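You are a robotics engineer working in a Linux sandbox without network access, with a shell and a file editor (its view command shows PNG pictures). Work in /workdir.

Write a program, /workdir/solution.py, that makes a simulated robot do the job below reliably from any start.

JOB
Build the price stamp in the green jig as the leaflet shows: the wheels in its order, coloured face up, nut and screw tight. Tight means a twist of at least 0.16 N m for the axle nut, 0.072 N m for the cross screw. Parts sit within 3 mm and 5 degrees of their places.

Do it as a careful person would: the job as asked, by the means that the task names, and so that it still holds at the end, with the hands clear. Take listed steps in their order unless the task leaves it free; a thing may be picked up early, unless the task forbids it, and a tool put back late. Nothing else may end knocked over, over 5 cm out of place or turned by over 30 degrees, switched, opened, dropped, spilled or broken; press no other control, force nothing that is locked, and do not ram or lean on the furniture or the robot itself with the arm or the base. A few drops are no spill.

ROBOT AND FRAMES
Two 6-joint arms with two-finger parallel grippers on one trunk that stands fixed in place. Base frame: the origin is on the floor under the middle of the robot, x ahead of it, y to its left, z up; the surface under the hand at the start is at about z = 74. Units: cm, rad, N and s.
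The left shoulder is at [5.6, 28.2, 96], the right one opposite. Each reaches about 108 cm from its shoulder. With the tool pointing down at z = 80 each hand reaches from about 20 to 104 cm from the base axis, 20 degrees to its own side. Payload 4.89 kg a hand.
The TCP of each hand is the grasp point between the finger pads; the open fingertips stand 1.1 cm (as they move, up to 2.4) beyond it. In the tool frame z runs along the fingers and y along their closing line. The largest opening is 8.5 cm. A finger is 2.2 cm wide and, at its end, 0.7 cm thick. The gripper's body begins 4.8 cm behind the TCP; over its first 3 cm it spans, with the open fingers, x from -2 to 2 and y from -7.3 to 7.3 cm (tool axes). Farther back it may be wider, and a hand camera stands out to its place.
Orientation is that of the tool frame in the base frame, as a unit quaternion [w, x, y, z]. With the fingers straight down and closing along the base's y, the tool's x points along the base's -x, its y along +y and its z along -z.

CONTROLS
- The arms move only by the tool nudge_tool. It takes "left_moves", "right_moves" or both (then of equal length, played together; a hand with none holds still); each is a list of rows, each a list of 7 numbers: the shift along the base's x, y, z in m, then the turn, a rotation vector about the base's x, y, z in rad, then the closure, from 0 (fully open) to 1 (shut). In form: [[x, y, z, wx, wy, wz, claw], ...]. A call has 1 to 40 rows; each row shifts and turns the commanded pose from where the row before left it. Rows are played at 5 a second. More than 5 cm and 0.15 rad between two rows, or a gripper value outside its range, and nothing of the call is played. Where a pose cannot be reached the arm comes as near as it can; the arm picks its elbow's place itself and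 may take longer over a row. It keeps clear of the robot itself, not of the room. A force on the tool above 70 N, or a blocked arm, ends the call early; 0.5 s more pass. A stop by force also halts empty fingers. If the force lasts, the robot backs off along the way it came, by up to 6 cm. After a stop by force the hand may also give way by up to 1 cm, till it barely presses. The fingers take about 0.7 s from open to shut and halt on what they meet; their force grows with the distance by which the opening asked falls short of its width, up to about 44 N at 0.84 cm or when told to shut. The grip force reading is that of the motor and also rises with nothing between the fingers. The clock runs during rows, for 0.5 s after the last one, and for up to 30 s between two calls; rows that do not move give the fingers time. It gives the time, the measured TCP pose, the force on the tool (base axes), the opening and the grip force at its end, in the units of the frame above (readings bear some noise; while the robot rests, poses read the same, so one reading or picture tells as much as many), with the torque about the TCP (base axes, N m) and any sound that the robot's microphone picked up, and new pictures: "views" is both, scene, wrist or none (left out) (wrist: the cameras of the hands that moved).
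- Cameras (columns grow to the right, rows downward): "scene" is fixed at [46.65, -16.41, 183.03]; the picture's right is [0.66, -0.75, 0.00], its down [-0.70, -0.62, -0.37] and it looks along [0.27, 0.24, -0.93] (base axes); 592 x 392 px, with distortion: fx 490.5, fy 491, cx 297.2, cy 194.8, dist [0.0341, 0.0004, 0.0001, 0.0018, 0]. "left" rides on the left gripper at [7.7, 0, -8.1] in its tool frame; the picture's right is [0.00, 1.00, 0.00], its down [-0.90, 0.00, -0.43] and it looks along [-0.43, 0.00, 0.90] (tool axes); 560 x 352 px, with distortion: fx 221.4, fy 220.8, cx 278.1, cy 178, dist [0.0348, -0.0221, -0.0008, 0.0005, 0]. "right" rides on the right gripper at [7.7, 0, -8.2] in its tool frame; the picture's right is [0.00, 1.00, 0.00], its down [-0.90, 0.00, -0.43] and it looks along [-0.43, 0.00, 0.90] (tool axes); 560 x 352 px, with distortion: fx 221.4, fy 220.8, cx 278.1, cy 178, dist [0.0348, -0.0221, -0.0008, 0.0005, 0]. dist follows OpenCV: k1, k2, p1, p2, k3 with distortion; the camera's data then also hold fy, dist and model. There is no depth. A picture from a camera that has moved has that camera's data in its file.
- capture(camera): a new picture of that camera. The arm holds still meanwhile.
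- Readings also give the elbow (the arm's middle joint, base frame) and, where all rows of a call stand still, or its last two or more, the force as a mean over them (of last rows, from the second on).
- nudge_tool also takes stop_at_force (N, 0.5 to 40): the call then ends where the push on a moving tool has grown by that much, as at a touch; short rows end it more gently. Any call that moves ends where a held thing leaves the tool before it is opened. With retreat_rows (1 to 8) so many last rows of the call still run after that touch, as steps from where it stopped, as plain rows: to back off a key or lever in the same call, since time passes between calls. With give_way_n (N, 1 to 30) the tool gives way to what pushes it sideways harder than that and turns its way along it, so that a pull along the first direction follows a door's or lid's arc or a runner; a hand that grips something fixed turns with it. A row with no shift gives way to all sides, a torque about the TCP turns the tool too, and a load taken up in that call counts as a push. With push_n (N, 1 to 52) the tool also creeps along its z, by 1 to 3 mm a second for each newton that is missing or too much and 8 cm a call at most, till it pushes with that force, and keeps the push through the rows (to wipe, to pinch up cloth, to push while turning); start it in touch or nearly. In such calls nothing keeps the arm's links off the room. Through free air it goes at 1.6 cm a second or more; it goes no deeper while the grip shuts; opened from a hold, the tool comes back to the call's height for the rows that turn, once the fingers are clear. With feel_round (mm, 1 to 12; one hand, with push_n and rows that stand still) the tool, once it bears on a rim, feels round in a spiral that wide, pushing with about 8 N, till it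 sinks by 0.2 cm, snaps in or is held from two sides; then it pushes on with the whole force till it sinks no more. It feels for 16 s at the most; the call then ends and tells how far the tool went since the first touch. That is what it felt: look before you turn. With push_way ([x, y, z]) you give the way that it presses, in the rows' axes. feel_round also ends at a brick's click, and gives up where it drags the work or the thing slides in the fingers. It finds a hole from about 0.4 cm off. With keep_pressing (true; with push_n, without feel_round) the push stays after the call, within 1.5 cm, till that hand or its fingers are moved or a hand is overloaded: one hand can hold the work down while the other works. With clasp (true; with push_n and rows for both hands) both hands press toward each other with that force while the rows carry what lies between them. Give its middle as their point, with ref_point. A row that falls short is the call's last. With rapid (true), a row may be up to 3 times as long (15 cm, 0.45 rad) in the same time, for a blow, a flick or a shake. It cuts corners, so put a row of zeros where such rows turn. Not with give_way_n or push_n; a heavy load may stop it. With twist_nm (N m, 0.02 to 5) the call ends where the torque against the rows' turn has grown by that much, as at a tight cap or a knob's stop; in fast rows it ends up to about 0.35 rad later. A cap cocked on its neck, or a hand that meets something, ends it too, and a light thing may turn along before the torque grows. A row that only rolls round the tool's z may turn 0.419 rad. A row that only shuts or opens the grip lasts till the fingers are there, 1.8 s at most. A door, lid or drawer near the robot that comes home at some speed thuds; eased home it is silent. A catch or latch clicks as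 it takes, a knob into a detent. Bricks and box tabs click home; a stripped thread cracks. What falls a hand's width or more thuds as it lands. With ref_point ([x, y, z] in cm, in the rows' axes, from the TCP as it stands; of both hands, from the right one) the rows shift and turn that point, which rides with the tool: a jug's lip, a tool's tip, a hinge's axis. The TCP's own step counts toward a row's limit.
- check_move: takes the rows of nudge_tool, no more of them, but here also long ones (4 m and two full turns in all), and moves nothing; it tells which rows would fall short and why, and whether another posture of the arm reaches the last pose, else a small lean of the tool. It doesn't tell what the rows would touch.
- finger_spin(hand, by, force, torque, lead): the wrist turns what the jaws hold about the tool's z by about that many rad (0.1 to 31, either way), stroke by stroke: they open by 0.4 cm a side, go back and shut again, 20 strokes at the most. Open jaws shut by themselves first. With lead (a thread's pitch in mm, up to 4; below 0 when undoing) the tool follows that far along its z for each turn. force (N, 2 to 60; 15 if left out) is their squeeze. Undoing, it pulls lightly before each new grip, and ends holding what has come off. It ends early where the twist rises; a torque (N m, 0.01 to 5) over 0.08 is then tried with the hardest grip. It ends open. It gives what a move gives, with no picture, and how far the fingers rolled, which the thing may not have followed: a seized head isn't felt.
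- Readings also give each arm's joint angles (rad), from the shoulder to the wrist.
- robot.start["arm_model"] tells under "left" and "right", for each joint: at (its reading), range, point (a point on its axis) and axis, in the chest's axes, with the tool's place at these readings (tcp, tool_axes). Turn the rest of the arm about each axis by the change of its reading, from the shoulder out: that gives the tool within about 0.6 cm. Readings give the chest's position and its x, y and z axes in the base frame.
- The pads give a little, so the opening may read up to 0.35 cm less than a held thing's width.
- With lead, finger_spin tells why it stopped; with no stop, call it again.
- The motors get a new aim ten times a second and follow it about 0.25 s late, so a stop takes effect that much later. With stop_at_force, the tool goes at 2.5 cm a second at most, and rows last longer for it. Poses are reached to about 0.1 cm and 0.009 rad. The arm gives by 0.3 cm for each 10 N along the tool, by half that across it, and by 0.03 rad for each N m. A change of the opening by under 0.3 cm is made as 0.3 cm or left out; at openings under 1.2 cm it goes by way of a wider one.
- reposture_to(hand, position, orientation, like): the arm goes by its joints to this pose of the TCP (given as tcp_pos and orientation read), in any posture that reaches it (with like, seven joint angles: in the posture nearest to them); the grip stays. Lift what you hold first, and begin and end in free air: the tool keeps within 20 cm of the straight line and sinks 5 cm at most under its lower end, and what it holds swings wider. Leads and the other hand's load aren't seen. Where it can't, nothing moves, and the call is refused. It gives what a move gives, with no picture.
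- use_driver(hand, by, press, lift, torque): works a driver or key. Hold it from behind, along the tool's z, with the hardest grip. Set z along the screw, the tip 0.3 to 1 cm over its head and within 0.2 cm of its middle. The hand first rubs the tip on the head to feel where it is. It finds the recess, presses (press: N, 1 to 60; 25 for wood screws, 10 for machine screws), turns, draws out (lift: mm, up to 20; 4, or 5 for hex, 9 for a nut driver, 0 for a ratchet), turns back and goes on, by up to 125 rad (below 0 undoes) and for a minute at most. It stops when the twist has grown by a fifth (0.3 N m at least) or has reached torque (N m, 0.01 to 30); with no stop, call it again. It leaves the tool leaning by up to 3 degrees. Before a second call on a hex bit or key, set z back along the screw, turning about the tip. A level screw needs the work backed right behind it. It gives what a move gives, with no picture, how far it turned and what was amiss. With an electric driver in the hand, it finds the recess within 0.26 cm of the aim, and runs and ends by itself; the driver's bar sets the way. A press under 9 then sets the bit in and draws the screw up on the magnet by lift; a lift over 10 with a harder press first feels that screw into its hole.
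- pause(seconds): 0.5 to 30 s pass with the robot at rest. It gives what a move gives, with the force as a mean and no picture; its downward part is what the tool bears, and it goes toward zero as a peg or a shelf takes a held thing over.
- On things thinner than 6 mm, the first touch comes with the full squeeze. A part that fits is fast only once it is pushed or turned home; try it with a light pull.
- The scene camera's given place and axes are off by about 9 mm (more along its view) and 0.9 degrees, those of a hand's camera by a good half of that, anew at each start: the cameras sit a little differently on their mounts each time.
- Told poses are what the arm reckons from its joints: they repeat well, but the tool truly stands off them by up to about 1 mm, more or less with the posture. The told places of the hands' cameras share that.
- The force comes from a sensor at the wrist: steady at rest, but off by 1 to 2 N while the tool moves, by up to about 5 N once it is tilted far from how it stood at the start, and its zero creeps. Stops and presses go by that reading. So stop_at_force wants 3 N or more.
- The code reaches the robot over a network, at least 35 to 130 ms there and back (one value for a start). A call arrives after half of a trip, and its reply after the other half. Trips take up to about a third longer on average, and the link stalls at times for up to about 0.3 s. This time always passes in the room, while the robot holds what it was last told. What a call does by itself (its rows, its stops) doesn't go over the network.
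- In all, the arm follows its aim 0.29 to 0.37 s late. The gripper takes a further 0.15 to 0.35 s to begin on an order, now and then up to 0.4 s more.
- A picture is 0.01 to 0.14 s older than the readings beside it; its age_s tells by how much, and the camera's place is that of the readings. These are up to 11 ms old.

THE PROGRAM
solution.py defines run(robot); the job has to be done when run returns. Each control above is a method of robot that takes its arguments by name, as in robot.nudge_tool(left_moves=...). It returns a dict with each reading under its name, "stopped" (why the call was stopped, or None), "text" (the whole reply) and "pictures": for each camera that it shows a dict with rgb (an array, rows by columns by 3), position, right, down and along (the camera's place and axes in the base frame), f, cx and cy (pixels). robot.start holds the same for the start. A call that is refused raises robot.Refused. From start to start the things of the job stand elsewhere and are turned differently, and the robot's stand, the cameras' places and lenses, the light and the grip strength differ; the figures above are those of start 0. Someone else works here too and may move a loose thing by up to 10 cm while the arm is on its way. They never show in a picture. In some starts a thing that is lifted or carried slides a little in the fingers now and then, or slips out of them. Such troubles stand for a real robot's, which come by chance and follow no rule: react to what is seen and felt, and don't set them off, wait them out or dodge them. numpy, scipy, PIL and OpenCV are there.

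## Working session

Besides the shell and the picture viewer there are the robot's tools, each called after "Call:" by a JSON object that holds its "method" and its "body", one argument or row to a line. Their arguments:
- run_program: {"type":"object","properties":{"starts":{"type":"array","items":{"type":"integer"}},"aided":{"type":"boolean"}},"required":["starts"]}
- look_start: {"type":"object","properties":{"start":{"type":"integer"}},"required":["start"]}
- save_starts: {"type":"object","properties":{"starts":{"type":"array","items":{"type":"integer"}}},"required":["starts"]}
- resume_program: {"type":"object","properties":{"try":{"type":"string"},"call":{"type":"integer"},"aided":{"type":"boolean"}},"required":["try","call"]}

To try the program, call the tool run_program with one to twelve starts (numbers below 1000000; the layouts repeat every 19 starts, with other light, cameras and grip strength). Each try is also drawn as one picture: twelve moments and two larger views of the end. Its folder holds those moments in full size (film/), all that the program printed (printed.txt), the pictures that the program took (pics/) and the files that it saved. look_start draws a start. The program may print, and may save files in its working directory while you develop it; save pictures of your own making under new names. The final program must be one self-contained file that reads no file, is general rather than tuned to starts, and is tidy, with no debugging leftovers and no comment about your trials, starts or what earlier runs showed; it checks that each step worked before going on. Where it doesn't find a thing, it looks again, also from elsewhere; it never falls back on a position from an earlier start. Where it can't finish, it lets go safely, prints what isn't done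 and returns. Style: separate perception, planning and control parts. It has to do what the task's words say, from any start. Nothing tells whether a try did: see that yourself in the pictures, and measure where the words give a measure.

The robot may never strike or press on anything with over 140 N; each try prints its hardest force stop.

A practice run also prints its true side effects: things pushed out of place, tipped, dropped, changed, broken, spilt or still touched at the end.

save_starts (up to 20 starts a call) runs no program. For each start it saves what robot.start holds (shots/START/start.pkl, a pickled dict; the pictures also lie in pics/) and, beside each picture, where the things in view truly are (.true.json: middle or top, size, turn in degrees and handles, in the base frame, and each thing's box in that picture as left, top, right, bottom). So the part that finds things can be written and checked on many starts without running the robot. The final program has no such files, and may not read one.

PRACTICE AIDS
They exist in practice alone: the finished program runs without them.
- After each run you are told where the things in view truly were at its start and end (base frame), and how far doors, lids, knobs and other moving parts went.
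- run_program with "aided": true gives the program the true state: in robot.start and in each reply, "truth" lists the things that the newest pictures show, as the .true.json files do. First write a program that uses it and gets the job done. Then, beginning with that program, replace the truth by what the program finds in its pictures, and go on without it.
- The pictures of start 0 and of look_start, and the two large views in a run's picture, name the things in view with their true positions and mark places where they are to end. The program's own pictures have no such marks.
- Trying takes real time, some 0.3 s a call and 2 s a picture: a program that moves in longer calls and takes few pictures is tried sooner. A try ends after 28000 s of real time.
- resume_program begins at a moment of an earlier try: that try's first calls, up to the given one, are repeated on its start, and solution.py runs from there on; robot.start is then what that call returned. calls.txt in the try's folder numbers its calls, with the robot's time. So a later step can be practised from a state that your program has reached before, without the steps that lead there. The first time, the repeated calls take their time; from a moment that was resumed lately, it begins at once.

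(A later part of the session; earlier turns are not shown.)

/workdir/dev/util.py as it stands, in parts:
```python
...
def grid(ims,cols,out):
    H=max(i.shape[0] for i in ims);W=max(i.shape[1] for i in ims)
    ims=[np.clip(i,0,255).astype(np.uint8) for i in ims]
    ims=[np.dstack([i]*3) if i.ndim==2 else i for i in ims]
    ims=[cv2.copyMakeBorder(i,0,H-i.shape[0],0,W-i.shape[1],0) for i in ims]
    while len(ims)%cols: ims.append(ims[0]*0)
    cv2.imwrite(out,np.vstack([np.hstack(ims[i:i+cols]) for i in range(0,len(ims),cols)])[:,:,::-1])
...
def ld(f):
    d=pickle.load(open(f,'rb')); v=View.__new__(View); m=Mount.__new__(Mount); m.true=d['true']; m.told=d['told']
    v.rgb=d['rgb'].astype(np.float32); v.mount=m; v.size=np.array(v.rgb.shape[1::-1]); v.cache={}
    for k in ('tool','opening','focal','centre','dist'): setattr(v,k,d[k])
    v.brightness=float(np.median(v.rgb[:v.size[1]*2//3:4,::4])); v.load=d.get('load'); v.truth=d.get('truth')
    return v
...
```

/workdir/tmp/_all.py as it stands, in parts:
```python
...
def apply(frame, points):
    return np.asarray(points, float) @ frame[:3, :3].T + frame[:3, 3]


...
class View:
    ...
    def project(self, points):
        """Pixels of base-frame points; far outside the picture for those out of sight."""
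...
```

```bash
cd /workdir; cat dev/mk.sh tmp/dbg.py tmp/rs.sh tmp/lg.sh tmp/v.py dev/util.py dev/xlib.py tmp/t32.py tmp/t33.py; ls runs
```

```text
#!/bin/bash
# mk.sh tail.py : parts + an experiment -> solution.py
cd /workdir; cat dev/p[0-9]*_*.py "$@" > solution.py; python3 -c "import ast;ast.parse(open('/workdir/solution.py').read())"


# ---- dev logging (not part of the final program)
import pickle, time, builtins, traceback
np.set_printoptions(precision=2,suppress=True,linewidth=200)
_log=open('log.txt','w'); _S={'t':0,'truth':{},'n':0,'views':[]}
def LOG(*a): builtins.print('%6.0f #%d'%(_S['t'],_S['n']),*a,file=_log,flush=True)
def print(*a): builtins.print(*a); LOG('PRINT',*a)
def show(F): return '%s y%.1f l%.1f'%(F[:3,3],np.degrees(yaw_of(F)),np.degrees(lean_of(F)))
def showt(T): h,s=split_axes(T[:3,:3]); return '%s h%.0f t%.0f'%(T[:3,3],np.degrees(h),np.degrees(norm(s)))
class Rec:
    def __init__(s,robot): s.r=robot; s.start=robot.start; s.Refused=robot.Refused
    def __getattr__(s,k):
        def f(**kw):
            r=getattr(s.r,k)(**kw); _S['n']+=1; _S['t']=r.get('t',_S['t'])
            st=r.get('stopped')
            if st and 'changed by as much' not in st: LOG('   STOP',k,st[:150])
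            for line in r.get('text','').split('\n'):
                if any(w in line.lower() for w in ('sound','heard','thud','click','crack','short')): LOG('   TEXT',line[:200])
            if k=='finger_spin':
                h=kw['hand']; LOG('   spin',r.get('fingers rolled'),r.get('strokes'),r[h+'_tcp_pos'],r[h+'_wrist_force'],r[h+'_torque'],'op',r[h+'_opening'])
            _S.setdefault('tz',[]).append((r.get('left_torque') or [0]*3)[2])
            if r.get('truth'): _S['truth']=r['truth']
            return r
        return f
def wrapm(owner,name,after=None,before=None):
    old=getattr(owner,name) if not isinstance(owner,dict) else owner[name]
    static=not isinstance(owner,dict) and isinstance(owner.__dict__[name],staticmethod)
    def new(*a,**k):
        if before: before(*a,**k)
        t0=time.process_time()
        r=old(*a,**k)
        _S['dt']=time.process_time()-t0
        if after: after(r,*a,**k)
        return r
    if isinstance(owner,dict): owner[name]=new
    else: setattr(owner,name,staticmethod(new) if static else new)
def near_truth(p):
    if not _S['truth']: return ''
    t=min(_S['truth'],key=lambda t:norm(np.array(t['centre'])-p)); return '| true %s %s y%s l%s'%(t['name'],t['centre'],t['yaw'],t['tilt'])
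def _look(v,arm):
    v.hand=arm.hand; v.n=_S['n']
    pickle.dump(dict(rgb=np.clip(v.rgb,0,255).astype(np.uint8),tool=v.tool,opening=v.opening,focal=v.focal,centre=v.centre,dist=v.dist,true=v.mount.true,told=v.mount.told,load=arm.load and arm.load.frame,truth=_S['truth']),open('w%04d.pkl'%v.n,'wb'))
_G=globals()
wrapm(Arm,'look',_look)
wrapm(Arm,'take',lambda r,a,p,s,f:LOG('  took',a.hand,a.opening,'gf',a.reading('gripper_force')),lambda a,p,s,f:LOG('  at',showt(a.tool)))
wrapm(Arm,'lower',lambda r,a,b,w:LOG('    lower','touch' if r else 'free',a.tool[:3,3],'over last %.2f'%(a.tool[2,3]-w[-1]) if w else '','op',a.opening))
wrapm(Scout,'get_bearings',lambda r,s:LOG('jig',show(s.room.jig.frame),'%.2f'%s.room.jig.support,'easel',show(s.room.easels[0].frame),'walls',[round(o,1) for n,o in s.room.walls]))
wrapm(Scout,'read_leaflet',lambda r,s:LOG('order',r))
wrapm(Scout,'survey',lambda r,s,*a:LOG('survey',a,[v.n for v in s.survey_views]))
wrapm(Kind,'grounded',lambda r,k,vs,*a:LOG(' seen',k.name,show(r.frame),'s%.2f'%r.support,[v.n for v in vs],near_truth(r.middle)))
wrapm(HandleBlock,'grounded',lambda r,k,vs,*a:LOG(' seen',k.name,show(r.frame),'s%.2f'%r.support,[v.n for v in vs],near_truth(r.middle)))
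wrapm(_G,'fit',lambda r,vs,sh,f,sp,**k:sp[:3]==(.1,.1,.02) and LOG('  again',(r.frame-f)[:3,3],'s%.2f'%r.support))
wrapm(Scout,'check',lambda r,s,p,*a:LOG('  check',show(r[0].frame),'off',offset_between(p.frame,r[0].frame)[:3],'s%.2f'%r[0].support,[v.n for v in r[1]],near_truth(r[0].middle)))
wrapm(_G,'candidates',lambda r,k,vs,*a:LOG(' leads',k.name,len(vs),[(np.round(b.middle[:2]).tolist(),round(b.support,2)) for b in r[:4]],'%.0fs'%_S['dt']))
wrapm(_G,'plan_grasp',lambda g,room,arms,step,plate,part,cl:LOG(' grasp',g.arm.hand,showt(g.tool),'w',g.pinch.width,'direct' if g.direct else 'STAGE','leeway %.2f'%Rig(g.arm,g.pinch.opening).leeway(g.tool,np.vstack([room.points(part),cl])),len(cl),'%.1fs'%_S['dt']))
wrapm(_G,'plan_laying',lambda r,*a:LOG(' lay at',showt(r),'%.1fs'%_S['dt']))
wrapm(_G,'refit_held',lambda r,v,l:LOG('  held',v.n,(r.frame-l.frame)[:3,3],np.degrees(rotvec(r.frame[:3,:3]@l.frame[:3,:3].T)),'s%.2f'%r.support))
wrapm(Builder,'aim',lambda r,b,step,arm:LOG('  goal',showt(r),'seat',show(r@arm.load.frame)))
wrapm(Arm,'wring',lambda r,a,e:LOG('  wring %.3f'%r,a.tool[:3,3],_S['tz'][-14:]))
wrapm(Builder,'nest',lambda r,a,g:LOG('  nest %.2f'%r,a.reading('wrist_force')))
_named={id(v):k for k,v in list(_G.items()) if isinstance(v,(Shape,Kind,Pinch,type)) and not k.startswith('_') and getattr(v,'__module__',None)==Shape.__module__}
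_named.update({id(v):('W',k) for k,v in WHEELS.items()})
class _P(pickle.Pickler):
    def persistent_id(s,o): return 'ROBOT' if isinstance(o,Rec) else _named.get(id(o))
class _U(pickle.Unpickler):
    def persistent_load(s,k): return s.robot if k=='ROBOT' else WHEELS[k[1]] if isinstance(k,tuple) else _G[k]
def _step(b,step,m):
    LOG('STEP',step.kind.name,'' if m else 'aside')
    if m:
        vs=b.scout.survey_views; keep=[(v.rgb,v.cache) for v in vs]; replies=[a.reply for a in b.arms]
        for v in vs: v.rgb=np.clip(v.rgb,0,255).astype(np.uint8); v.cache={}
        for a in b.arms: a.reply={k:x for k,x in a.reply.items() if k.startswith(a.hand)}
        with open('ck%04d.pkl'%_S['n'],'wb') as f: _P(f).dump(b)
        for v,(rgb,c) in zip(vs,keep): v.rgb=rgb; v.cache=c
        for a,r in zip(b.arms,replies): a.reply=r
def restore(robot,path):
    with open(path,'rb') as f: u=_U(f); u.robot=robot; b=u.load()
    for v in b.scout.survey_views: v.rgb=v.rgb.astype(np.float32)
    fresh=assembly_steps(['red','blue','blue','yellow','yellow']); b.steps=fresh[-len(b.steps):]
    _S['n']=int(path[-8:-4]); return b
wrapm(Builder,'persist',None,_step)
_run=run
def run(robot):
    try:
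        if 'RESUME' in _G:
            b=restore(Rec(robot),RESUME)
            try: b.assemble(); print('built')
            except (Setback,Impasse) as e: print('Stopped',e)
            b.stand_back()
        else: _run(Rec(robot))
    except Exception: LOG(traceback.format_exc()); raise
#!/bin/bash
# rs.sh RUNFOLDER CALL [tails]: build solution.py that goes on from that checkpoint
cd /workdir; printf "\nRESUME='/workdir/runs/$1/ck%04d.pkl'\n" $2 > tmp/res.py; ls runs/$1/ck$(printf %04d $2).pkl; shift; shift; dev/mk.sh tmp/dbg.py tmp/res.py "$@"
#!/bin/bash
# lg.sh RUN [from] [to]: condensed log
cat /workdir/runs/$1*/log.txt | grep -v -e "  at \[" -e "lower free" -e " again " | sed -e 's/^ *[0-9]* #//' -e 's/np.float64//g' -e 's/  */ /g' -e 's/ l0.0//' -e 's/| true [a-z ]*/T/' | cut -c1-${W:-150} | sed -n "${2:-1},${3:-9999}p"
# v.py RUN n n n ... : grid of the saved views -> tmp/a.png
exec(open('/workdir/dev/util.py').read())
d=glob.glob('/workdir/runs/%s*'%sys.argv[1])[0]
ims=[np.ascontiguousarray(ld(d+'/w%04d.pkl'%int(n)).rgb[::-1,::-1]) for n in sys.argv[2:]]
grid(ims,min(len(ims),2 if len(ims)<5 else 3),'/workdir/tmp/a.png')
import pickle,glob,sys,os,json
_src=''.join(open(f).read() for f in sorted(glob.glob('/workdir/dev/p[0-9]*_*.py')))
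open('/workdir/tmp/_all.py','w').write(_src)
exec(compile(_src,'/workdir/tmp/_all.py','exec'))
np.set_printoptions(precision=3,suppress=True,linewidth=170)
def qpose(r,h):
    q=r[h+'_orientation']; return pose(r[h+'_tcp_pos'],Rotation.from_quat([q[1],q[2],q[3],q[0]]).as_matrix())
def mounts(start):
    s=pickle.load(open(f'/workdir/shots/{start}/start.pkl','rb'))
    return {h:Mount(qpose(s,h),s['pictures'][h]) for h in ('left','right')}
def load(f,m,h=None):
    d=pickle.load(open(f,'rb')); L=d['last']
    h=h or min(('left','right'),key=lambda h:norm(np.array(L[h+'_tcp_pos'])-d['position']))
    return View(d,m,L[h+'_tcp_pos'],L[h+'_opening'])
def grid(ims,cols,out):
    H=max(i.shape[0] for i in ims);W=max(i.shape[1] for i in ims)
    ims=[np.clip(i,0,255).astype(np.uint8) for i in ims]
    ims=[np.dstack([i]*3) if i.ndim==2 else i for i in ims]
    ims=[cv2.copyMakeBorder(i,0,H-i.shape[0],0,W-i.shape[1],0) for i in ims]
    while len(ims)%cols: ims.append(ims[0]*0)
    cv2.imwrite(out,np.vstack([np.hstack(ims[i:i+cols]) for i in range(0,len(ims),cols)])[:,:,::-1])
def ortho(v,F,xr,yr,res,ticks=True):
    "plane z=0 of frame F; x to the right, y up"
    xs=np.arange(xr[0],xr[1],res); ys=np.arange(yr[1],yr[0],-res)
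    X,Y=np.meshgrid(xs,ys)
    im=sample(v.rgb,v.project(apply(F,np.stack([X,Y,0*X],-1))),cv2.INTER_CUBIC)
    return im
def overlay(v,bodies,size=440,held=False,pad=10,gain=1.0,half=None):
    uvs=[]
    for b in bodies:
        F=v.tool@b.frame if held else b.frame
        p,_=seen_outline(v,b.shape,F); uvs.append(v.project(apply(F,p)))
    uv=np.vstack(uvs)
    if len(uv)==0: uv=v.project(apply(F,b.shape.corners))
    c=(uv.min(0)+uv.max(0))/2; h=half or (uv.max(0)-uv.min(0)).max()/2+pad; k=size/2/h
    im=cv2.warpAffine(v.rgb*gain,np.array([[k,0,size/2-k*c[0]],[0,k,size/2-k*c[1]]]),(size,size),flags=cv2.INTER_CUBIC)
    im=np.clip(im,0,255).astype(np.uint8)
    for p in (uv-c)*k+size/2: cv2.circle(im,tuple(np.round(p).astype(int).tolist()),1,(255,0,255),-1)
    return np.ascontiguousarray(im[::-1,::-1])
def show(F): return '%s yaw %.2f lean %.2f'%(F[:3,3],np.degrees(yaw_of(F)),np.degrees(lean_of(F)))
def ld(f):
    d=pickle.load(open(f,'rb')); v=View.__new__(View); m=Mount.__new__(Mount); m.true=d['true']; m.told=d['told']
    v.rgb=d['rgb'].astype(np.float32); v.mount=m; v.size=np.array(v.rgb.shape[1::-1]); v.cache={}
    for k in ('tool','opening','focal','centre','dist'): setattr(v,k,d[k])
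    v.brightness=float(np.median(v.rgb[:v.size[1]*2//3:4,::4])); v.load=d.get('load'); v.truth=d.get('truth')
    return v
def run_views(folder,tag='',ms=None):
    s=pickle.load(open(folder+'/start.pkl','rb'))
    ms=ms or {h:Mount(qpose(s,h),s['pictures'][h]) for h in ('left','right')}
    out=[]
    for f in sorted(glob.glob(folder+'/v[0-9]*_%s*.pkl'%tag)):
        d=pickle.load(open(f,'rb')); h=d['hand']; L=d['last']
        v=View(d,ms[h],L[h+'_tcp_pos'],L[h+'_opening']); v.hand=h; v.truth=d.get('truth') or []; v.tag=os.path.basename(f)[5:-4]; v.file=f; out.append(v)
    return out,ms,s
def folder_of(S): return glob.glob('/workdir/runs/01[45]_start%d'%S)[0]
def truth_of(S):
    seen={}
    for f in sorted(glob.glob(f'/workdir/shots/{S}/pics/*.true.json')):
        for t in json.load(open(f))['things']: seen[(t['name'],tuple(t['centre']))]=t
    return list(seen.values())
def calibrated(S):
    vs,ms,s=run_views(folder_of(S)); c=pickle.load(open('/workdir/tmp/cal.pkl','rb'))[S]
    for h in ms: ms[h].true=c[h][0]
    return vs,c['left'][1],s
# ---- experiment helpers (dev only)
import pickle
np.set_printoptions(precision=3,suppress=True,linewidth=170)
MOUNTS0={'left':[[0.00359, -0.90157, -0.43263, 8.01782], [0.99999, 0.00498, -0.00207, 0.07007], [0.00402, -0.43261, 0.90157, -9.25659], [0.0, 0.0, 0.0, 1.0]],
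'right':[[0.00469, -0.90526, -0.42483, 7.51662], [0.99993, 0.00884, -0.0078, 0.06646], [0.01082, -0.42476, 0.90524, -7.03225], [0.0, 0.0, 0.0, 1.0]]}
JIG=level_pose((79.8,8.51,74.02),rad(-90))
def show(F): return '%s yaw %.2f lean %.2f'%(F[:3,3],np.degrees(yaw_of(F)),np.degrees(lean_of(F)))
class Rob:
    def __init__(s,robot):
        s.r=robot; s.start=dict(robot.start); s.Refused=robot.Refused; s.truth={}
        d=pickle.load(open('/workdir/shots/0/start.pkl','rb')) if False else None
    def __getattr__(s,k):
        def f(**kw):
            r=getattr(s.r,k)(**kw)
            if r.get('truth'): s.seen=r['truth']
            return r
        return f
def setup(robot):
    rb=Rob(robot); arms={}
    if 'arm_model' not in rb.start: rb.start['arm_model']=ARM_MODEL
    pics=dict(rb.start.get('pictures') or {})
    for h in ('left','right'):
        if h not in pics: pics[h]=robot.capture(camera=h)['pictures'][h]
    rb.start['pictures']=pics
    if 'left_tcp_pos' not in rb.start: rb.start.update({k:v for k,v in robot.pause(seconds=.5).items() if k!='pictures'})
    for h in ('left','right'):
        a=arms[h]=Arm(rb,h); a.mount.told=np.array(TOLD0[h]); a.mount.true=np.array(MOUNTS0[h])
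        a.closure=1.0 if a.reading('gripper_force')>30 else max(0,1-a.opening/8.51)
    return rb,arms['left'],arms['right']
def snap(a,name):
    v=a.look()
    pickle.dump(dict(rgb=v.rgb.astype(np.uint8),tool=v.tool,opening=v.opening,focal=v.focal,centre=v.centre,dist=v.dist,true=v.mount.true,told=v.mount.told),open(name+'.pkl','wb'))
    return v
def st(a,tag):
    r=a.reply
    print('%-14s'%tag,'t',r['t'],a.tool[:3,3],'F',r.get(a.hand+'_mean force',r[a.hand+'_wrist_force']),'T',r[a.hand+'_torque'],'op',a.opening,'gf',r[a.hand+'_gripper_force'],'|',r['stopped'],'|',r.get('sound'))
def extra(a):
    print('   TEXT', ' / '.join(l for l in a.reply['text'].split('\n') if not l.startswith(('left_','right_','chest','t:'))))
def aim_at(target,axes,dist):
    return pose(np.array(target)-axes@(np.array([7.7,0,-8.1])+dist*np.array([-.43,0,.903])),axes)
def tips_at(point,axes,opening):
    return pose(np.array(point)-axes[:,2]*fingertip(opening),axes)
def up(a,z):
    T=a.tool; T[2,3]=max(z,T[2,3]); return T
def over(T,z):
    T=T.copy(); T[2,3]=z; return T
def truth(rb,name,near):
    c=[t for t in rb.seen if t['name']==name]
    return min(c,key=lambda t:norm(np.array(t['centre'][:2])-near[:2]))
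def locate(rb,a,name,shape,near,heading,tag,tilt=0,z=92,guess=None,spread=(.5,.5,.2,0,0,.2)):
    vs=[]
    for k,dy in enumerate((-3,3)):
        A=tool_axes(heading,tilt)
        T=aim_at(np.array(near)+A[:,1]*dy,A,z-74+7)
        if k==0: a.move(up(a,z),over(T,max(z,T[2,3])),T)
        else: a.move(T)
        vs.append(snap(a,f'{tag}{k}'))
    t=truth(rb,name,np.array(near)); print(t)
    F=guess(t)
    F=best_guesses(vs,shape,[F],shift_grid(.4,.1))[0]
    b=fit(vs,shape,F,spread); print(tag,show(b.frame),'support %.2f'%b.support)
    return b.frame
def in_hand(a,shape,G,tag,spread=(.3,.1,.3,.02,.1,.02)):
    v=snap(a,tag); b=fit([v],shape,G,spread,held=True)
    print(tag,'in hand offset',offset_between(G,b.frame),'support %.2f'%b.support)
    return b.frame,v
def descend(a,dz,force=5,tag='descend',step=.3):
    s=a.move(shifted(a.tool,-EZ*dz),stride=step,stop_at_force=force); st(a,tag); return s
ARM_MODEL={'left': {'at': [0.02827, 0.09407, 0.0, 1.86122, 1.95564, 1.5708, 0.0288], 'range': [[-2.96706, 2.96706], [-1.65806, 1.95477], [0.0, 0.0], [0.03491, 2.86234], [-1.15192, 4.76475], [-2.96706, 2.96706], [-3.05433, 3.05433]], 'point': [[6.0, 42.0, 0.0], [5.61, 28.21, 0.0], [5.61, 28.21, 0.0], [9.97, 41.19, 42.31], [46.3, 40.16, 27.61], [45.94, 27.46, 27.61], [55.93, 27.18, 17.61]], 'axis': [[0.0, 0.0, -1.0], [0.0283, 0.9996, 0.0], [0.0, 0.0, 0.0], [0.0283, 0.9996, 0.0], [-0.0283, -0.9996, 0.0], [0.9996, -0.0283, 0.0003], [-0.0003, 0.0, 1.0]], 'slides': [False, False, False, False, False, False, False], 'tcp': [55.94, 27.18, 3.41], 'tool_axes': [[-1.0, -0.0005, -0.0003], [-0.0005, 1.0, 0.0], [0.0003, 0.0, -1.0]]}, 'right': {'at': [0.13701, 0.42795, 0.0, 1.44042, 1.86803, 1.57115, 0.13736], 'range': [[-2.96706, 2.96706], [-1.65806, 1.95477], [0.0, 0.0], [0.03491, 2.86234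], [-1.15192, 4.76475], [-2.96706, 2.96706], [-3.05433, 3.05433]], 'point': [[6.0, -42.0, 0.0], [4.12, -28.33, 0.0], [4.12, -28.33, 0.0], [23.38, -38.9, 38.67], [60.5, -33.78, 27.17], [58.77, -21.2, 27.17], [68.67, -19.84, 17.17]], 'axis': [[0.0, 0.0, 1.0], [-0.1366, 0.9906, 0.0], [0.0, 0.0, 0.0], [-0.1366, 0.9906, 0.0], [0.1366, -0.9906, 0.0], [-0.9906, -0.1366, 0.0004], [-0.0003, -0.0003, -1.0]], 'slides': [False, False, False, False, False, False, False], 'tcp': [68.67, -19.84, 2.96], 'tool_axes': [[-1.0, 0.0003, 0.0003], [0.0003, 1.0, -0.0003], [-0.0003, -0.0003, -1.0]]}}
TOLD0={'left': [[7.582562763618613e-05, -0.9029381256509756, -0.42977056145852643, 7.649999999999999], [0.9999999255301443, 0.00023109308248095775, -0.0003090884873681152, 0.14000000000000057], [0.0003784047832514463, -0.42977050601674605, 0.9029380759320821, -8.030000000000001], [0.0, 0.0, 0.0, 1.0]], 'right': [[-0.0006331054096648883, -0.9032075931455782, -0.4292034981937038, 7.809999999999995], [0.9999997635420521, -0.0004565836183801683, -0.0005142443383241655, -0.00999999999999801], [0.00026850210487962793, -0.4292037222759978, 0.9032076686405226, -8.149999999999991], [0.0, 0.0, 0.0, 1.0]]}
_log=open('log.txt','w')
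import builtins
def print(*a): builtins.print(*a,file=_log,flush=True)
def st(a,tag):
    r=a.reply
    print('%-10s'%tag,'t',r['t'],a.tool[:3,3],'F',r.get(a.hand+'_mean force',r[a.hand+'_wrist_force']),'T',r[a.hand+'_torque'],'op',a.opening,'gf',r[a.hand+'_gripper_force'],'|',(r['stopped'] or '').replace('the force on the tool changed by as much as was asked; the commanded pose now lies on the row\'s line, as far along as the tool got','TOUCH'))
def extra(a):
    t=[l for l in a.reply['text'].split('\n') if not l.startswith(('left_','right_','chest','t:','left joints allow','right joints allow','stopped in row'))]
    if t: print('   TEXT', ' / '.join(t))
PL=level_pose((79.79,8.49,74.95),rad(-90))
HEX=[(0,0),(0,1),(0,-1),(.87,.5),(-.87,-.5),(-.87,.5),(.87,-.5),(0,2),(0,-2),(.87,1.5),(-.87,-1.5),(-.87,1.5),(.87,-1.5),(1.7,0),(-1.7,0)]
def peck(a,T,depth,pitch,lift=.3):
    "T: tool pose where the part's bottom is level with the rim"
    for k,o in enumerate(HEX):
        H=shifted(T,(o[0]*pitch,o[1]*pitch,lift))
        if k: a.move(over(a.tool,H[2,3]))
        a.settle(H)
        s=descend(a,lift+depth,force=4,step=.1,tag='peck%d'%k); print('     off',(a.tool-T)[:3,3])
        if not s or a.tool[2,3]<T[2,3]-depth*.7: return True
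def lying(p,yaw): return level_pose((p[0],p[1],74.33),yaw)@pose(rotation=rot(EY*rad(80)))@pose((0,0,-.88))
def find_screw(rb,R,p,tag):
    vs=[]
    for k,(h,t) in enumerate(((0,0),(60,0),(-60,0),(0,20))):
        A=tool_axes(rad(h),rad(t)); R.move(aim_at((p[0],p[1],74.3),A,17.5)); vs.append(snap(R,f'{tag}{k}')); tr=truth(rb,'cross screw',np.array(p)); p=tr['centre']
    F=best_guesses(vs,SCREW_SHAPE,[lying(p,rad(a)) for a in range(0,360,10)],shift_grid(.3,.05))[0]
    b=fit(vs,SCREW_SHAPE,F,(.02,.3,.3,.2,0,0),reaches=(2,1.5,1.5,1.5)); print(tr,show(b.frame),apply(b.frame,(0,0,.88)),b.support); return b.frame
exec(open('/workdir/dev/util.py').read())
from scipy.optimize import minimize
d=glob.glob('/workdir/runs/018*')[0]
P=np.array([72.3,-27.5,76.15]); F=level_pose(P,rad(-90))
vs=[ld(d+'/w%04d.pkl'%n) for n in (266,220,78,144,62,80)]
def model(p):
    n,asp=p[0],p[1]
    a=np.arange(24)*2*np.pi/24; c,s=np.cos(a),np.sin(a); ring=np.column_stack([c,s*asp])/((abs(c)**n+abs(s)**n)**(1/n))[:,None]
    xs=[p[2],-4.45,p[3],-3.0,-1.8,p[4],0.3,p[5]]; rs=p[6:14]
    rings=[at_height(ring*r,x)@ALONG_X.T for x,r in zip(xs,rs)]
    sol=[Solid(rings[i],rings[i+1],(False,False)) for i in range(7)]
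    bands=[]
    for i in (2,5,7):
        q=rings[i]; nx=np.roll(q,-1,0); nr=unit((q+nx)*(0,1,1)); bands.append(Lines(q,nx,nr,nr,np.ones(24,bool),.2))
    return Shape(sol+turned([(p[5],p[14]),(4.3,p[14]),(4.75,.05)],pose(rotation=ALONG_X)),bands)
p=np.array([2.8,1,-4.75,-3.95,-.65,.55,.9,1.45,1.65,1.68,1.6,1.25,1.4,1.2,.2])
def cost(p,fit_=False):
    S=model(p); tot=0;n=0
    for v in vs:
        pts,tg=seen_outline(v,S,F); W=apply(F,pts); e,ac,w=nearest_edges(v,W,tg@F[:3,:3].T,3)
        m=np.sum((e-v.project(W))*ac,1); tot+=np.sum(w*np.exp(-m**2/1.0)); n+=len(m)
    return -tot/n
best=cost(p)
for st in (.15,.08,.04,.04):
    F=fit(vs,model(p),F,(.1,.1,.1,.02,.02,.02)).frame; best=cost(p)
    for i in range(len(p)):
        for sg in (1,-1):
            q=p.copy(); q[i]+=sg*st*(4 if i==0 else .4 if i in (1,14) else 1); c=cost(q)
            if c<best: p,best=q,c; break
print(p,best,show(F)); b=fit(vs,model(p),F,(.1,.1,.1,.02,.02,.02)); print(b.support)
grid([overlay(v,[b],gain=1.5) for v in vs],3,'tmp/a.png')
exec(open('/workdir/dev/util.py').read())
d=glob.glob('/workdir/runs/022*')[0]
ims=[]
for n,S in ((866,LYING_SCREW_SHAPE),(937,LYING_SCREW_SHAPE),(883,SCREW_SHAPE),(986,SCREW_SHAPE)):
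    v=ld(d+'/w%04d.pkl'%n); b=fit([v],S,v.load,(0.2,0.2,0.01,0.01,0.01,0.03),held=True); print(n,b.support,[t for t in v.truth if 'screw' in t['name'] and 'driver' not in t['name']],apply(v.tool@b.frame,(0,0,.875) if S is SCREW_SHAPE else (0,0,.33)))
    ims.append(overlay(v,[b],size=330,held=True,gain=1.8,half=22))
for n,p,y in ((777,(52.98,9.6),159.2),(780,(52.98,9.6),159.2),(771,(52.98,9.6),159.2),(790,(52.98,9.6),159.2),(675,(92.93,-16.49),164.1),(677,(92.93,-16.49),164.1),(686,(92.93,-16.49),164.1),(953,(52.52,9.07),-124.7)):
    v=ld(d+'/w%04d.pkl'%n); ims.append(overlay(v,[Body(LYING_SCREW_SHAPE,level_pose((*p,74),rad(y)))],size=330,gain=1.5,half=20))
grid(ims,4,'tmp/a.png')
002_start0
003_start0
004_start0
005_start0
005_start19
006_start0
007_start0
008_start0
009_start0
010_start0
011_start0
012_start0
013_start0
014_start1
014_start10
014_start2
014_start3
014_start4
014_start5
014_start6
014_start7
014_start8
014_start9
015_start0
015_start11
015_start12
015_start13
015_start14
015_start15
015_start16
015_start17
015_start18
016_start0
017_start0
018_start0
019_start0
020_start0
021_start0
021_start12
021_start2
022_start2
```

```bash
cd /workdir; export OMP_NUM_THREADS=1 OPENBLAS_NUM_THREADS=1; python3 tmp/t33.py; tmp/lg.sh 022 | head -150
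```

```text
866 0.7903226017951965 [{'name': 'cross screw', 'centre': [50.8, 1.9, 87.8], 'size': [0.9, 0.9, 1.8], 'yaw': -92.0, 'tilt': 34, 'foot_top_z': [86.8, 88.8]}] [50.865  1.877 87.756]
937 0.587260901927948 [{'name': 'cross screw', 'centre': [50.8, 1.8, 87.9], 'size': [0.9, 0.9, 1.8], 'yaw': -142.0, 'tilt': 34, 'foot_top_z': [86.8, 89.0]}] [50.709  1.77  87.838]
883 0.6043813228607178 [{'name': 'cross screw', 'centre': [71.2, 9.2, 83.6], 'size': [0.9, 0.9, 1.8], 'yaw': -91.0, 'tilt': 3, 'foot_top_z': [82.6, 84.5]}] [71.417  9.276 83.517]
986 0.7029860019683838 [{'name': 'cross screw', 'centre': [71.3, 9.1, 83.5], 'size': [0.9, 0.9, 1.8], 'yaw': 166.0, 'tilt': 2, 'foot_top_z': [82.6, 84.4]}] [71.201  9.227 83.47 ]
593 STEP axle nut 
593 leads axle nut 12 [([61.0, 2.0], 0.97)] 3s
597 seen axle nut [60.87 1.85 74. ] y15.6 s0.81 [595, 597] T[60.9, 1.8, 74.7] y110.0 l0
597 grasp left [60.87 1.85 76.66] h1 t0 w 2.78 direct leeway 0.74 2458 1.3s
608 took left 2.76 gf 26.9
611 held 611 [0.05 0.11 0. ] [ 0.02 -0.18 0.02] s0.83
611 goal [69.77 13.44 85.46] h0 t0 seat [69.7 13.53 82.79] y15.4
613 lower touch [69.81 13.46 85.4 ] over last -0.06 op 2.76
619 spin 16.005 7 [69.86, 13.43, 85.23] [1.1, -0.1, 0.2] [0.03, 0.13, -0.01] op 4.12
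620 spin 16.005 7 [69.81, 13.45, 85.05] [2.1, -0.3, 0.5] [0.05, 0.27, 0.0] op 4.12
621 STOP finger_spin the twist at the wrist rose to the torque asked for
621 spin 5.445 5 [69.78, 13.46, 85.04] [1.5, -0.4, 0.5] [0.07, 0.19, 0.0] op 4.16
622 STOP finger_spin the twist at the wrist rose to the torque asked for
622 spin 0.017 2 [69.79, 13.45, 85.05] [1.8, -0.3, 0.6] [0.06, 0.24, 0.0] op 4.16
623 STOP finger_spin the twist at the wrist rose to the torque asked for
623 spin 0.017 2 [69.77, 13.45, 85.05] [1.5, 0.0, 0.1] [0.02, 0.19, 0.0] op 4.2
624 STOP finger_spin the twist at the wrist rose to the torque asked for
624 spin 0.175 2 [69.76, 13.47, 85.06] [1.4, -0.5, 0.5] [0.08, 0.19, -0.01] op 4.24
625 STOP finger_spin the twist at the wrist rose to the torque asked for
625 spin 0.017 2 [69.74, 13.46, 85.07] [1.5, -0.3, 0.4] [0.04, 0.2, 0.0] op 4.2
626 STOP finger_spin the twist at the wrist rose to the torque asked for
626 spin 0.367 2 [69.76, 13.47, 85.07] [1.7, -0.4, 0.6] [0.06, 0.22, -0.01] op 4.16
638 wring 0.280 [69.71 13.55 84.62] [0.0, -0.01, -0.01, 0.0, 0.01, 0.0, 0.0, 0.0, 0.0, 0.0, 0.0, 0.31, 0.28, -0.01]
645 check [69.87 13.57 81.82] y15.6 l0.6 off [ 0.12 -0.01 -0.11] s0.84 [643, 645] T[69.8, 13.5, 82.7] y109.0 l0
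645 STEP cross screw 
672 survey (93, (0, 0)) [647, 649, 651, 653, 655, 657, 662, 664, 666, 668, 670, 672]
672 leads cross screw 12 [([93.0, -17.0], 0.87), ([72.0, -17.0], 0.17), ([62.0, -32.0], 0.13), ([60.0, -26.0], 0.06)] 9s
677 seen cross screw [ 92.93 -16.49 74. ] y164.1 s0.77 [675, 677] T[93.0, -16.5, 74.4] y-12.0 l79
677 grasp right [ 92.89 -16.64 76.63] h74 t18 w 1.79 STAGE leeway 9.00 0 0.1s
687 lower touch [ 92.91 -16.65 76.58] over last -0.05 op 2.81
690 PRINT cross screw: the fingers did not shut on the part as planned; trying again
697 seen cross screw [ 93.14 -16.07 74.5 ] y156.7 s0.60 [695, 697] T[93.8, -16.3, 74.3] y36.0 l80
697 grasp right [ 93.01 -16.38 77.15] h67 t27 w 1.79 STAGE leeway 9.00 0 0.1s
703 PRINT cross screw: it is no longer where it was seen; trying again
709 seen cross screw [ 93.8 -16.18 74. ] y164.9 s0.71 [707, 709] T[93.8, -16.3, 74.3] y36.0 l80
709 grasp right [ 93.71 -16.5 76.65] h75 t27 w 1.79 STAGE leeway 9.00 0 0.1s
719 lower touch [ 93.74 -16.52 76.6 ] over last -0.05 op 2.76
721 took right 1.84 gf 27.0
722 lay at [52.72 9.17 76.64] h75 t27 0.5s
725 lower touch [52.79 9.2 76.64] over last -0.00 op 1.84
734 seen cross screw [52.97 9.71 74. ] y152.2 s0.45 [731, 734] T[52.9, 9.5, 74.3] y39.0 l80
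734 leads cross screw 1 [([53.0, 10.0], 0.43), ([51.0, 15.0], 0.09)] 1s
740 seen cross screw [52.3 9.67 74.5 ] y-110.1 s0.34 [737, 740] T[52.9, 9.5, 74.3] y39.0 l80
767 survey (93, (0, 0)) [742, 744, 746, 748, 750, 752, 757, 759, 761, 763, 765, 767]
767 leads cross screw 12 [([53.0, 10.0], 0.74), ([62.0, -32.0], 0.22), ([72.0, -17.0], 0.2), ([44.0, -33.0], 0.08)] 7s
774 seen cross screw [53.24 9.36 74. ] y157.9 s0.24 [771, 774] T[52.9, 9.5, 74.3] y39.0 l80
774 leads cross screw 1 [([52.0, 10.0], 0.46), ([51.0, 15.0], 0.12)] 1s
780 seen cross screw [52.98 9.6 74. ] y159.2 s0.51 [777, 780] T[52.9, 9.5, 74.3] y39.0 l80
780 grasp right [53.73 9.31 76.41] h-21 t0 w 0.42 direct leeway 6.04 0 0.0s
791 lower touch [53.64 9.32 76.42] over last 0.01 op 1.44
793 took right 0.36 gf 22.0
794 STOP nudge_tool stopped in row 4 (right hand): the held thing left the tool; the commanded pose is now the measured one
794 PRINT cross screw: the part slipped out of the fingers; trying again
799 leads cross screw 2 [([53.0, 10.0], 0.77), ([49.0, 20.0], 0.05), ([76.0, -15.0], 0.04)] 2s
805 seen cross screw [53.28 9.55 74. ] y159.4 s0.37 [802, 805] T[53.0, 9.6, 74.3] y36.0 l80
805 leads cross screw 1 [([52.0, 10.0], 0.4), ([50.0, 14.0], 0.09)] 1s
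811 seen cross screw [52.41 10.28 73.48] y82.8 s0.36 [808, 811] T[53.0, 9.6, 74.3] y36.0 l80
838 survey (93, (0, 0)) [813, 815, 817, 819, 821, 823, 828, 830, 832, 834, 836, 838]
838 leads cross screw 12 [([53.0, 10.0], 0.79), ([72.0, -17.0], 0.53), ([62.0, -32.0], 0.18), ([63.0, -25.0], 0.08)] 9s
845 seen cross screw [53.31 9.57 74. ] y160.8 s0.29 [842, 845] T[53.0, 9.6, 74.3] y36.0 l80
845 leads cross screw 1 [([53.0, 9.0], 0.42), ([51.0, 14.0], 0.17)] 1s
851 seen cross screw [52.9 9.62 74. ] y161.3 s0.50 [848, 851] T[53.0, 9.6, 74.3] y36.0 l80
851 grasp right [53.67 9.36 76.41] h-19 t0 w 0.42 direct leeway 6.14 0 0.0s
861 lower touch [53.66 9.33 76.43] over last 0.02 op 1.36
863 took right 0.4 gf 22.9
866 held 866 [-0.1 0.08 -0. ] [-0.04 0.43 -2.51] s0.82
875 took left 0.88 gf 27.4
883 held 883 [-0.6 0.09 1.05] [-0.86 -1.22 -0.03] s0.78
883 PRINT cross screw: it has shifted in the fingers; trying again
883 lay at [50.76 10.25 74.98] h71 t81 0.4s
885 STOP nudge_tool stopped in row 9 (left hand): the arm was blocked (forearm on something outside); the commanded pose is now the measured one
887 TEXT heard: thud
893 seen cross screw [52.85 9.83 74.5 ] y-13.7 s0.07 [890, 893] T[56.0, 8.4, 74.3] y-71.0 l80
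893 leads cross screw 1 [([56.0, 8.0], 0.65), ([50.0, 14.0], 0.14)] 1s
899 seen cross screw [55.93 8.44 74. ] y172.2 s0.57 [896, 899] T[56.0, 8.4, 74.3] y-71.0 l80
899 grasp right [56.73 8.33 76.41] h-8 t0 w 0.42 direct leeway 4.37 0 0.0s
907 lower touch [56.77 8.36 76.42] over last 0.01 op 1.28
909 took right 0.4 gf 22.5
910 STOP nudge_tool stopped in row 5 (right hand): the held thing left the tool; the commanded pose is now the measured one
910 PRINT cross screw: the part slipped out of the fingers; trying again
915 leads cross screw 2 [([56.0, 8.0], 0.73), ([52.0, 22.0], 0.08), ([81.0, -15.0], 0.0)] 2s
921 seen cross screw [55.92 8.29 74. ] y167.8 s0.59 [918, 921] T[56.0, 8.3, 74.3] y-87.0 l80
921 grasp right [56.71 8.12 76.41] h-12 t0 w 0.42 direct leeway 4.20 0 0.0s
932 lower touch [56.74 8.21 76.42] over last 0.01 op 1.4
934 took right 0.4 gf 23.1
937 held 937 [-0.98 0.01 1.2 ] [ -0.65 -11.91 0.05] s0.84
941 PRINT cross screw: the left arm was held up on its way; trying again
941 lay at [53.08 10.04 77.68] h45 t12 0.5s
945 lower touch [53.08 10.12 76.58] over last -1.10 op 0.4
956 seen cross screw [52.52 9.07 74. ] y-124.7 s0.49 [953, 956] T[52.5, 8.9, 74.3] y-37.0 l80
956 grasp right [52.99 9.74 76.41] h55 t0 w 0.42 direct leeway 6.25 0 0.0s
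964 lower touch [52.99 9.77 76.41] over last 0.00 op 1.28
966 took right 0.36 gf 22.8
969 held 969 [ 0.01 0.05 -0. ] [0.02 0.31 0.5 ] s0.80
978 took left 0.88 gf 26.3
986 held 986 [-0.61 0.02 0.96] [-0.6 -1.88 0.44] s0.79
986 PRINT cross screw: it has shifted in the fingers; trying again
986 lay at [50.9 10.06 74.99] h75 t81 0.4s
988 STOP nudge_tool stopped in row 10 (left hand): the arm was blocked (forearm on something outside); the commanded pose is now the measured one
988 PRINT Stopped the cross screw could not be fitted
989 STOP nudge_tool stopped in row 6 (left hand): the arm was blocked (forearm on something outside); the commanded pose is now the measured one
989 lower touch [50.87 10.32 87.18] op 0.88
990 TEXT heard: thud
```

View /workdir/tmp/a.png

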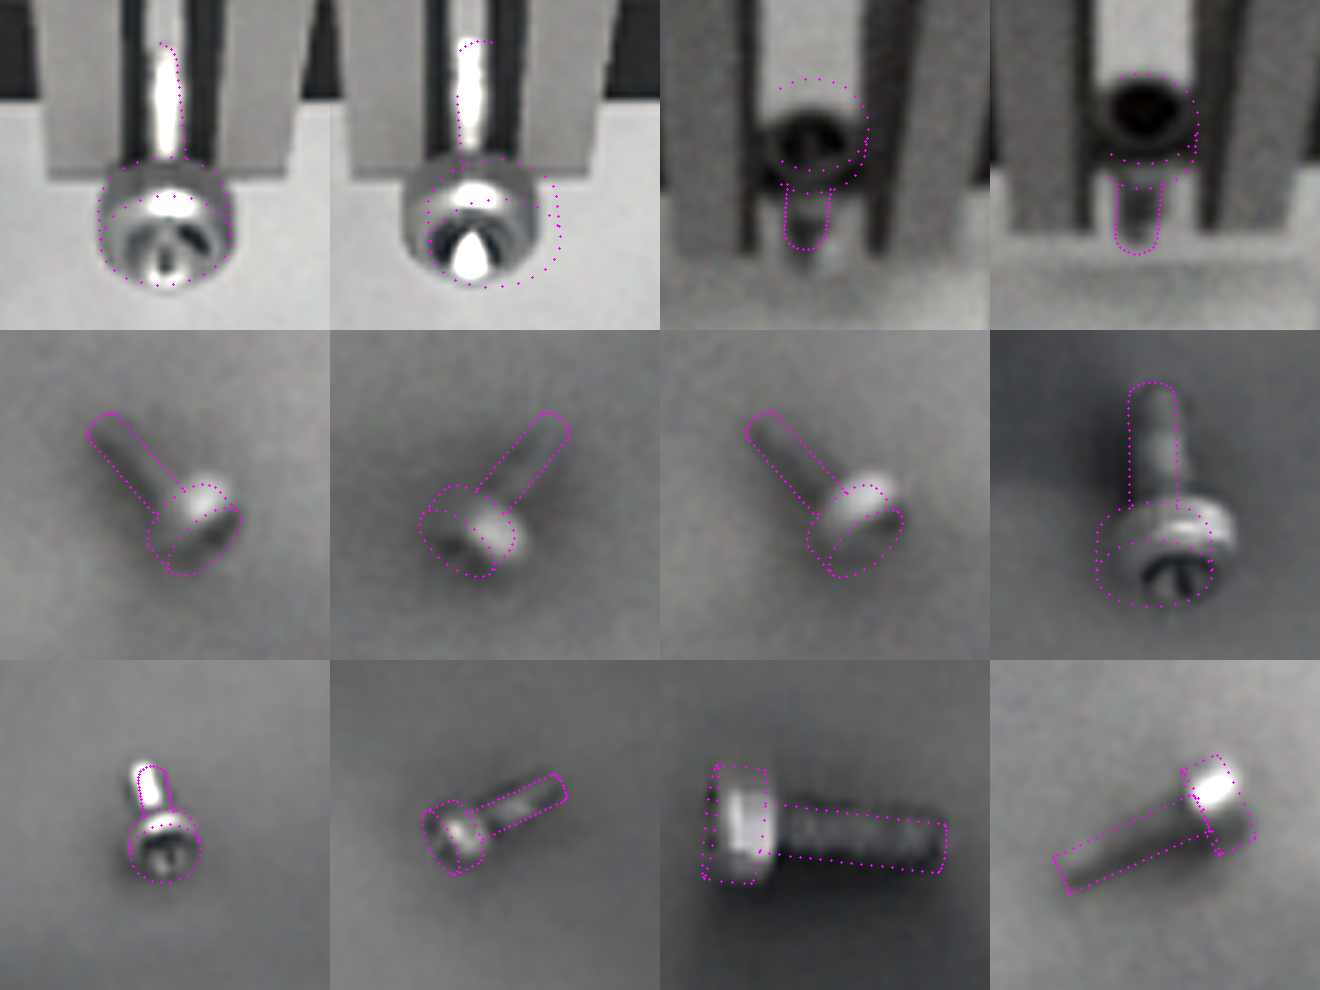

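```bash
cd /workdir; grep -A3 "lower touch" runs/022_start2/log.txt | grep -v "STOP\|PRINT" | cut -c1-140 | sed -n 5,50p; ls runs/022_start2/w*.pkl | wc -l; ls runs/01[0-3]*/ | head -80
```

```text
  1546 #687     lower touch [ 92.91 -16.65  76.58] over last -0.05 op 2.81
  1547 #688   at [ 92.91 -16.65  76.58] h74 t18
  1566 #697  seen cross screw [ 93.14 -16.07  74.5 ] y156.7 l0.0 s0.60 [695, 697] | true cross screw [93.8, -16.3, 74.3] y36.0 l80
--
  1610 #719     lower touch [ 93.74 -16.52  76.6 ] over last -0.05 op 2.76
  1611 #720   at [ 93.74 -16.52  76.6 ] h75 t27
  1613 #721   took right 1.84 gf 27.0
  1614 #722  lay at [52.72  9.17 76.64] h75 t27 0.5s
  1628 #725     lower touch [52.79  9.2  76.64] over last -0.00 op 1.84
  1648 #734  seen cross screw [52.97  9.71 74.  ] y152.2 l0.0 s0.45 [731, 734] | true cross screw [52.9, 9.5, 74.3] y39.0 l80
  1648 #734  leads cross screw 1 [([53.0, 10.0], 0.43), ([51.0, 15.0], 0.09)] 1s
  1661 #740  seen cross screw [52.3   9.67 74.5 ] y-110.1 l0.0 s0.34 [737, 740] | true cross screw [52.9, 9.5, 74.3] y39.0 l80
--
  1754 #791     lower touch [53.64  9.32 76.42] over last 0.01 op 1.44
  1755 #792   at [53.65  9.33 76.51] h-21 t0
  1756 #793   took right 0.36 gf 22.0
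--
  1889 #861     lower touch [53.66  9.33 76.43] over last 0.02 op 1.36
  1890 #862   at [53.67  9.33 76.53] h-19 t0
  1892 #863   took right 0.4 gf 22.9
  1898 #866   held 866 [-0.1   0.08 -0.  ] [-0.04  0.43 -2.51] s0.82
--
  1992 #907     lower touch [56.77  8.36 76.42] over last 0.01 op 1.28
  1992 #908   at [56.69  8.28 76.5 ] h-8 t0
  1994 #909   took right 0.4 gf 22.5
--
  2042 #932     lower touch [56.74  8.21 76.42] over last 0.01 op 1.4
  2043 #933   at [56.73  8.2  76.44] h-12 t0
  2045 #934   took right 0.4 gf 23.1
  2052 #937   held 937 [-0.98  0.01  1.2 ] [ -0.65 -11.91   0.05] s0.84
--
  2079 #945     lower touch [53.08 10.12 76.58] over last -1.10 op 0.4
  2102 #956  seen cross screw [52.52  9.07 74.  ] y-124.7 l0.0 s0.49 [953, 956] | true cross screw [52.5, 8.9, 74.3] y-37.0 l80
  2102 #956  grasp right [52.99  9.74 76.41] h55 t0 w 0.42 direct leeway 6.25 0 0.0s
  2116 #963   again [ 0.03 -0.04 -0.  ] s0.56
  2120 #964     lower touch [52.99  9.77 76.41] over last 0.00 op 1.28
  2121 #965   at [52.98  9.76 76.5 ] h55 t0
  2122 #966   took right 0.36 gf 22.8
  2131 #969   held 969 [ 0.01  0.05 -0.  ] [0.02 0.31 0.5 ] s0.80
--
  2175 #989     lower touch [50.87 10.32 87.18]  op 0.88
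  2176 #990    TEXT heard: thud
89
runs/010_start0/:
calls.txt
film
film.png
log.txt
ndone.pkl
nspin0.pkl
nspin1.pkl
pics
printed.txt
sc0.pkl
sc1.pkl
sc2.pkl
sc3.pkl
sc4.pkl
sc5.pkl
solution.py

runs/011_start0/:
calls.txt
film
film.png
hl0.pkl
hl1.pkl
hl2.pkl
hl3.pkl
hl5.pkl
hl6.pkl
hl7.pkl
hr0.pkl
hr1.pkl
hr2.pkl
hr3.pkl
hr5.pkl
hr6.pkl
hr7.pkl
log.txt
pics
printed.txt
sa0.pkl
sa1.pkl
sa2.pkl
sa3.pkl
sb0.pkl
sb1.pkl
sb2.pkl
sb3.pkl
sh0.pkl
sl0.pkl
solution.py

runs/012_start0/:
calls.txt
film
film.png
log.txt
pics
printed.txt
sd0.pkl
sd1.pkl
sh1.pkl
solution.py
sspin0.pkl
sspin1.pkl
sspin2.pkl
x.pkl

runs/013_start0/:
calls.txt
film
film.png
log.txt
pics
printed.txt
solution.py
```

```bash
cd /workdir; export OMP_NUM_THREADS=1 OPENBLAS_NUM_THREADS=1; cat > tmp/t34.py <<'EOF'
exec(open('/workdir/dev/util.py').read())
d=glob.glob('/workdir/runs/022*')[0]
fs=[d+'/w%04d.pkl'%n for n in (866,937,969,883,986)]+['runs/011_start0/%s.pkl'%k for k in ('sh0','sl0','hl0','hl3','hl7','hr0','hr3','hr7')]+['runs/012_start0/%s.pkl'%k for k in ('sh1','sd0','sd1')]
ims=[]
for f in fs:
    v=ld(f); c=v.project(apply(v.tool,np.array([[0,0,2.7]])))[0]; h=32; size=330;k=size/2/h
    im=cv2.warpAffine(255*(v.rgb/255)**.7,np.array([[k,0,size/2-k*c[0]],[0,k,size/2-k*c[1]]]),(size,size),flags=cv2.INTER_CUBIC)
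    im=np.ascontiguousarray(np.clip(im,0,255).astype(np.uint8)[::-1,::-1]); cv2.putText(im,f[-9:],(5,15),0,.5,(255,255,0)); ims.append(im)
grid(ims,4,'tmp/a.png')
EOF
python3 tmp/t34.py
```

```text
(no output)
```

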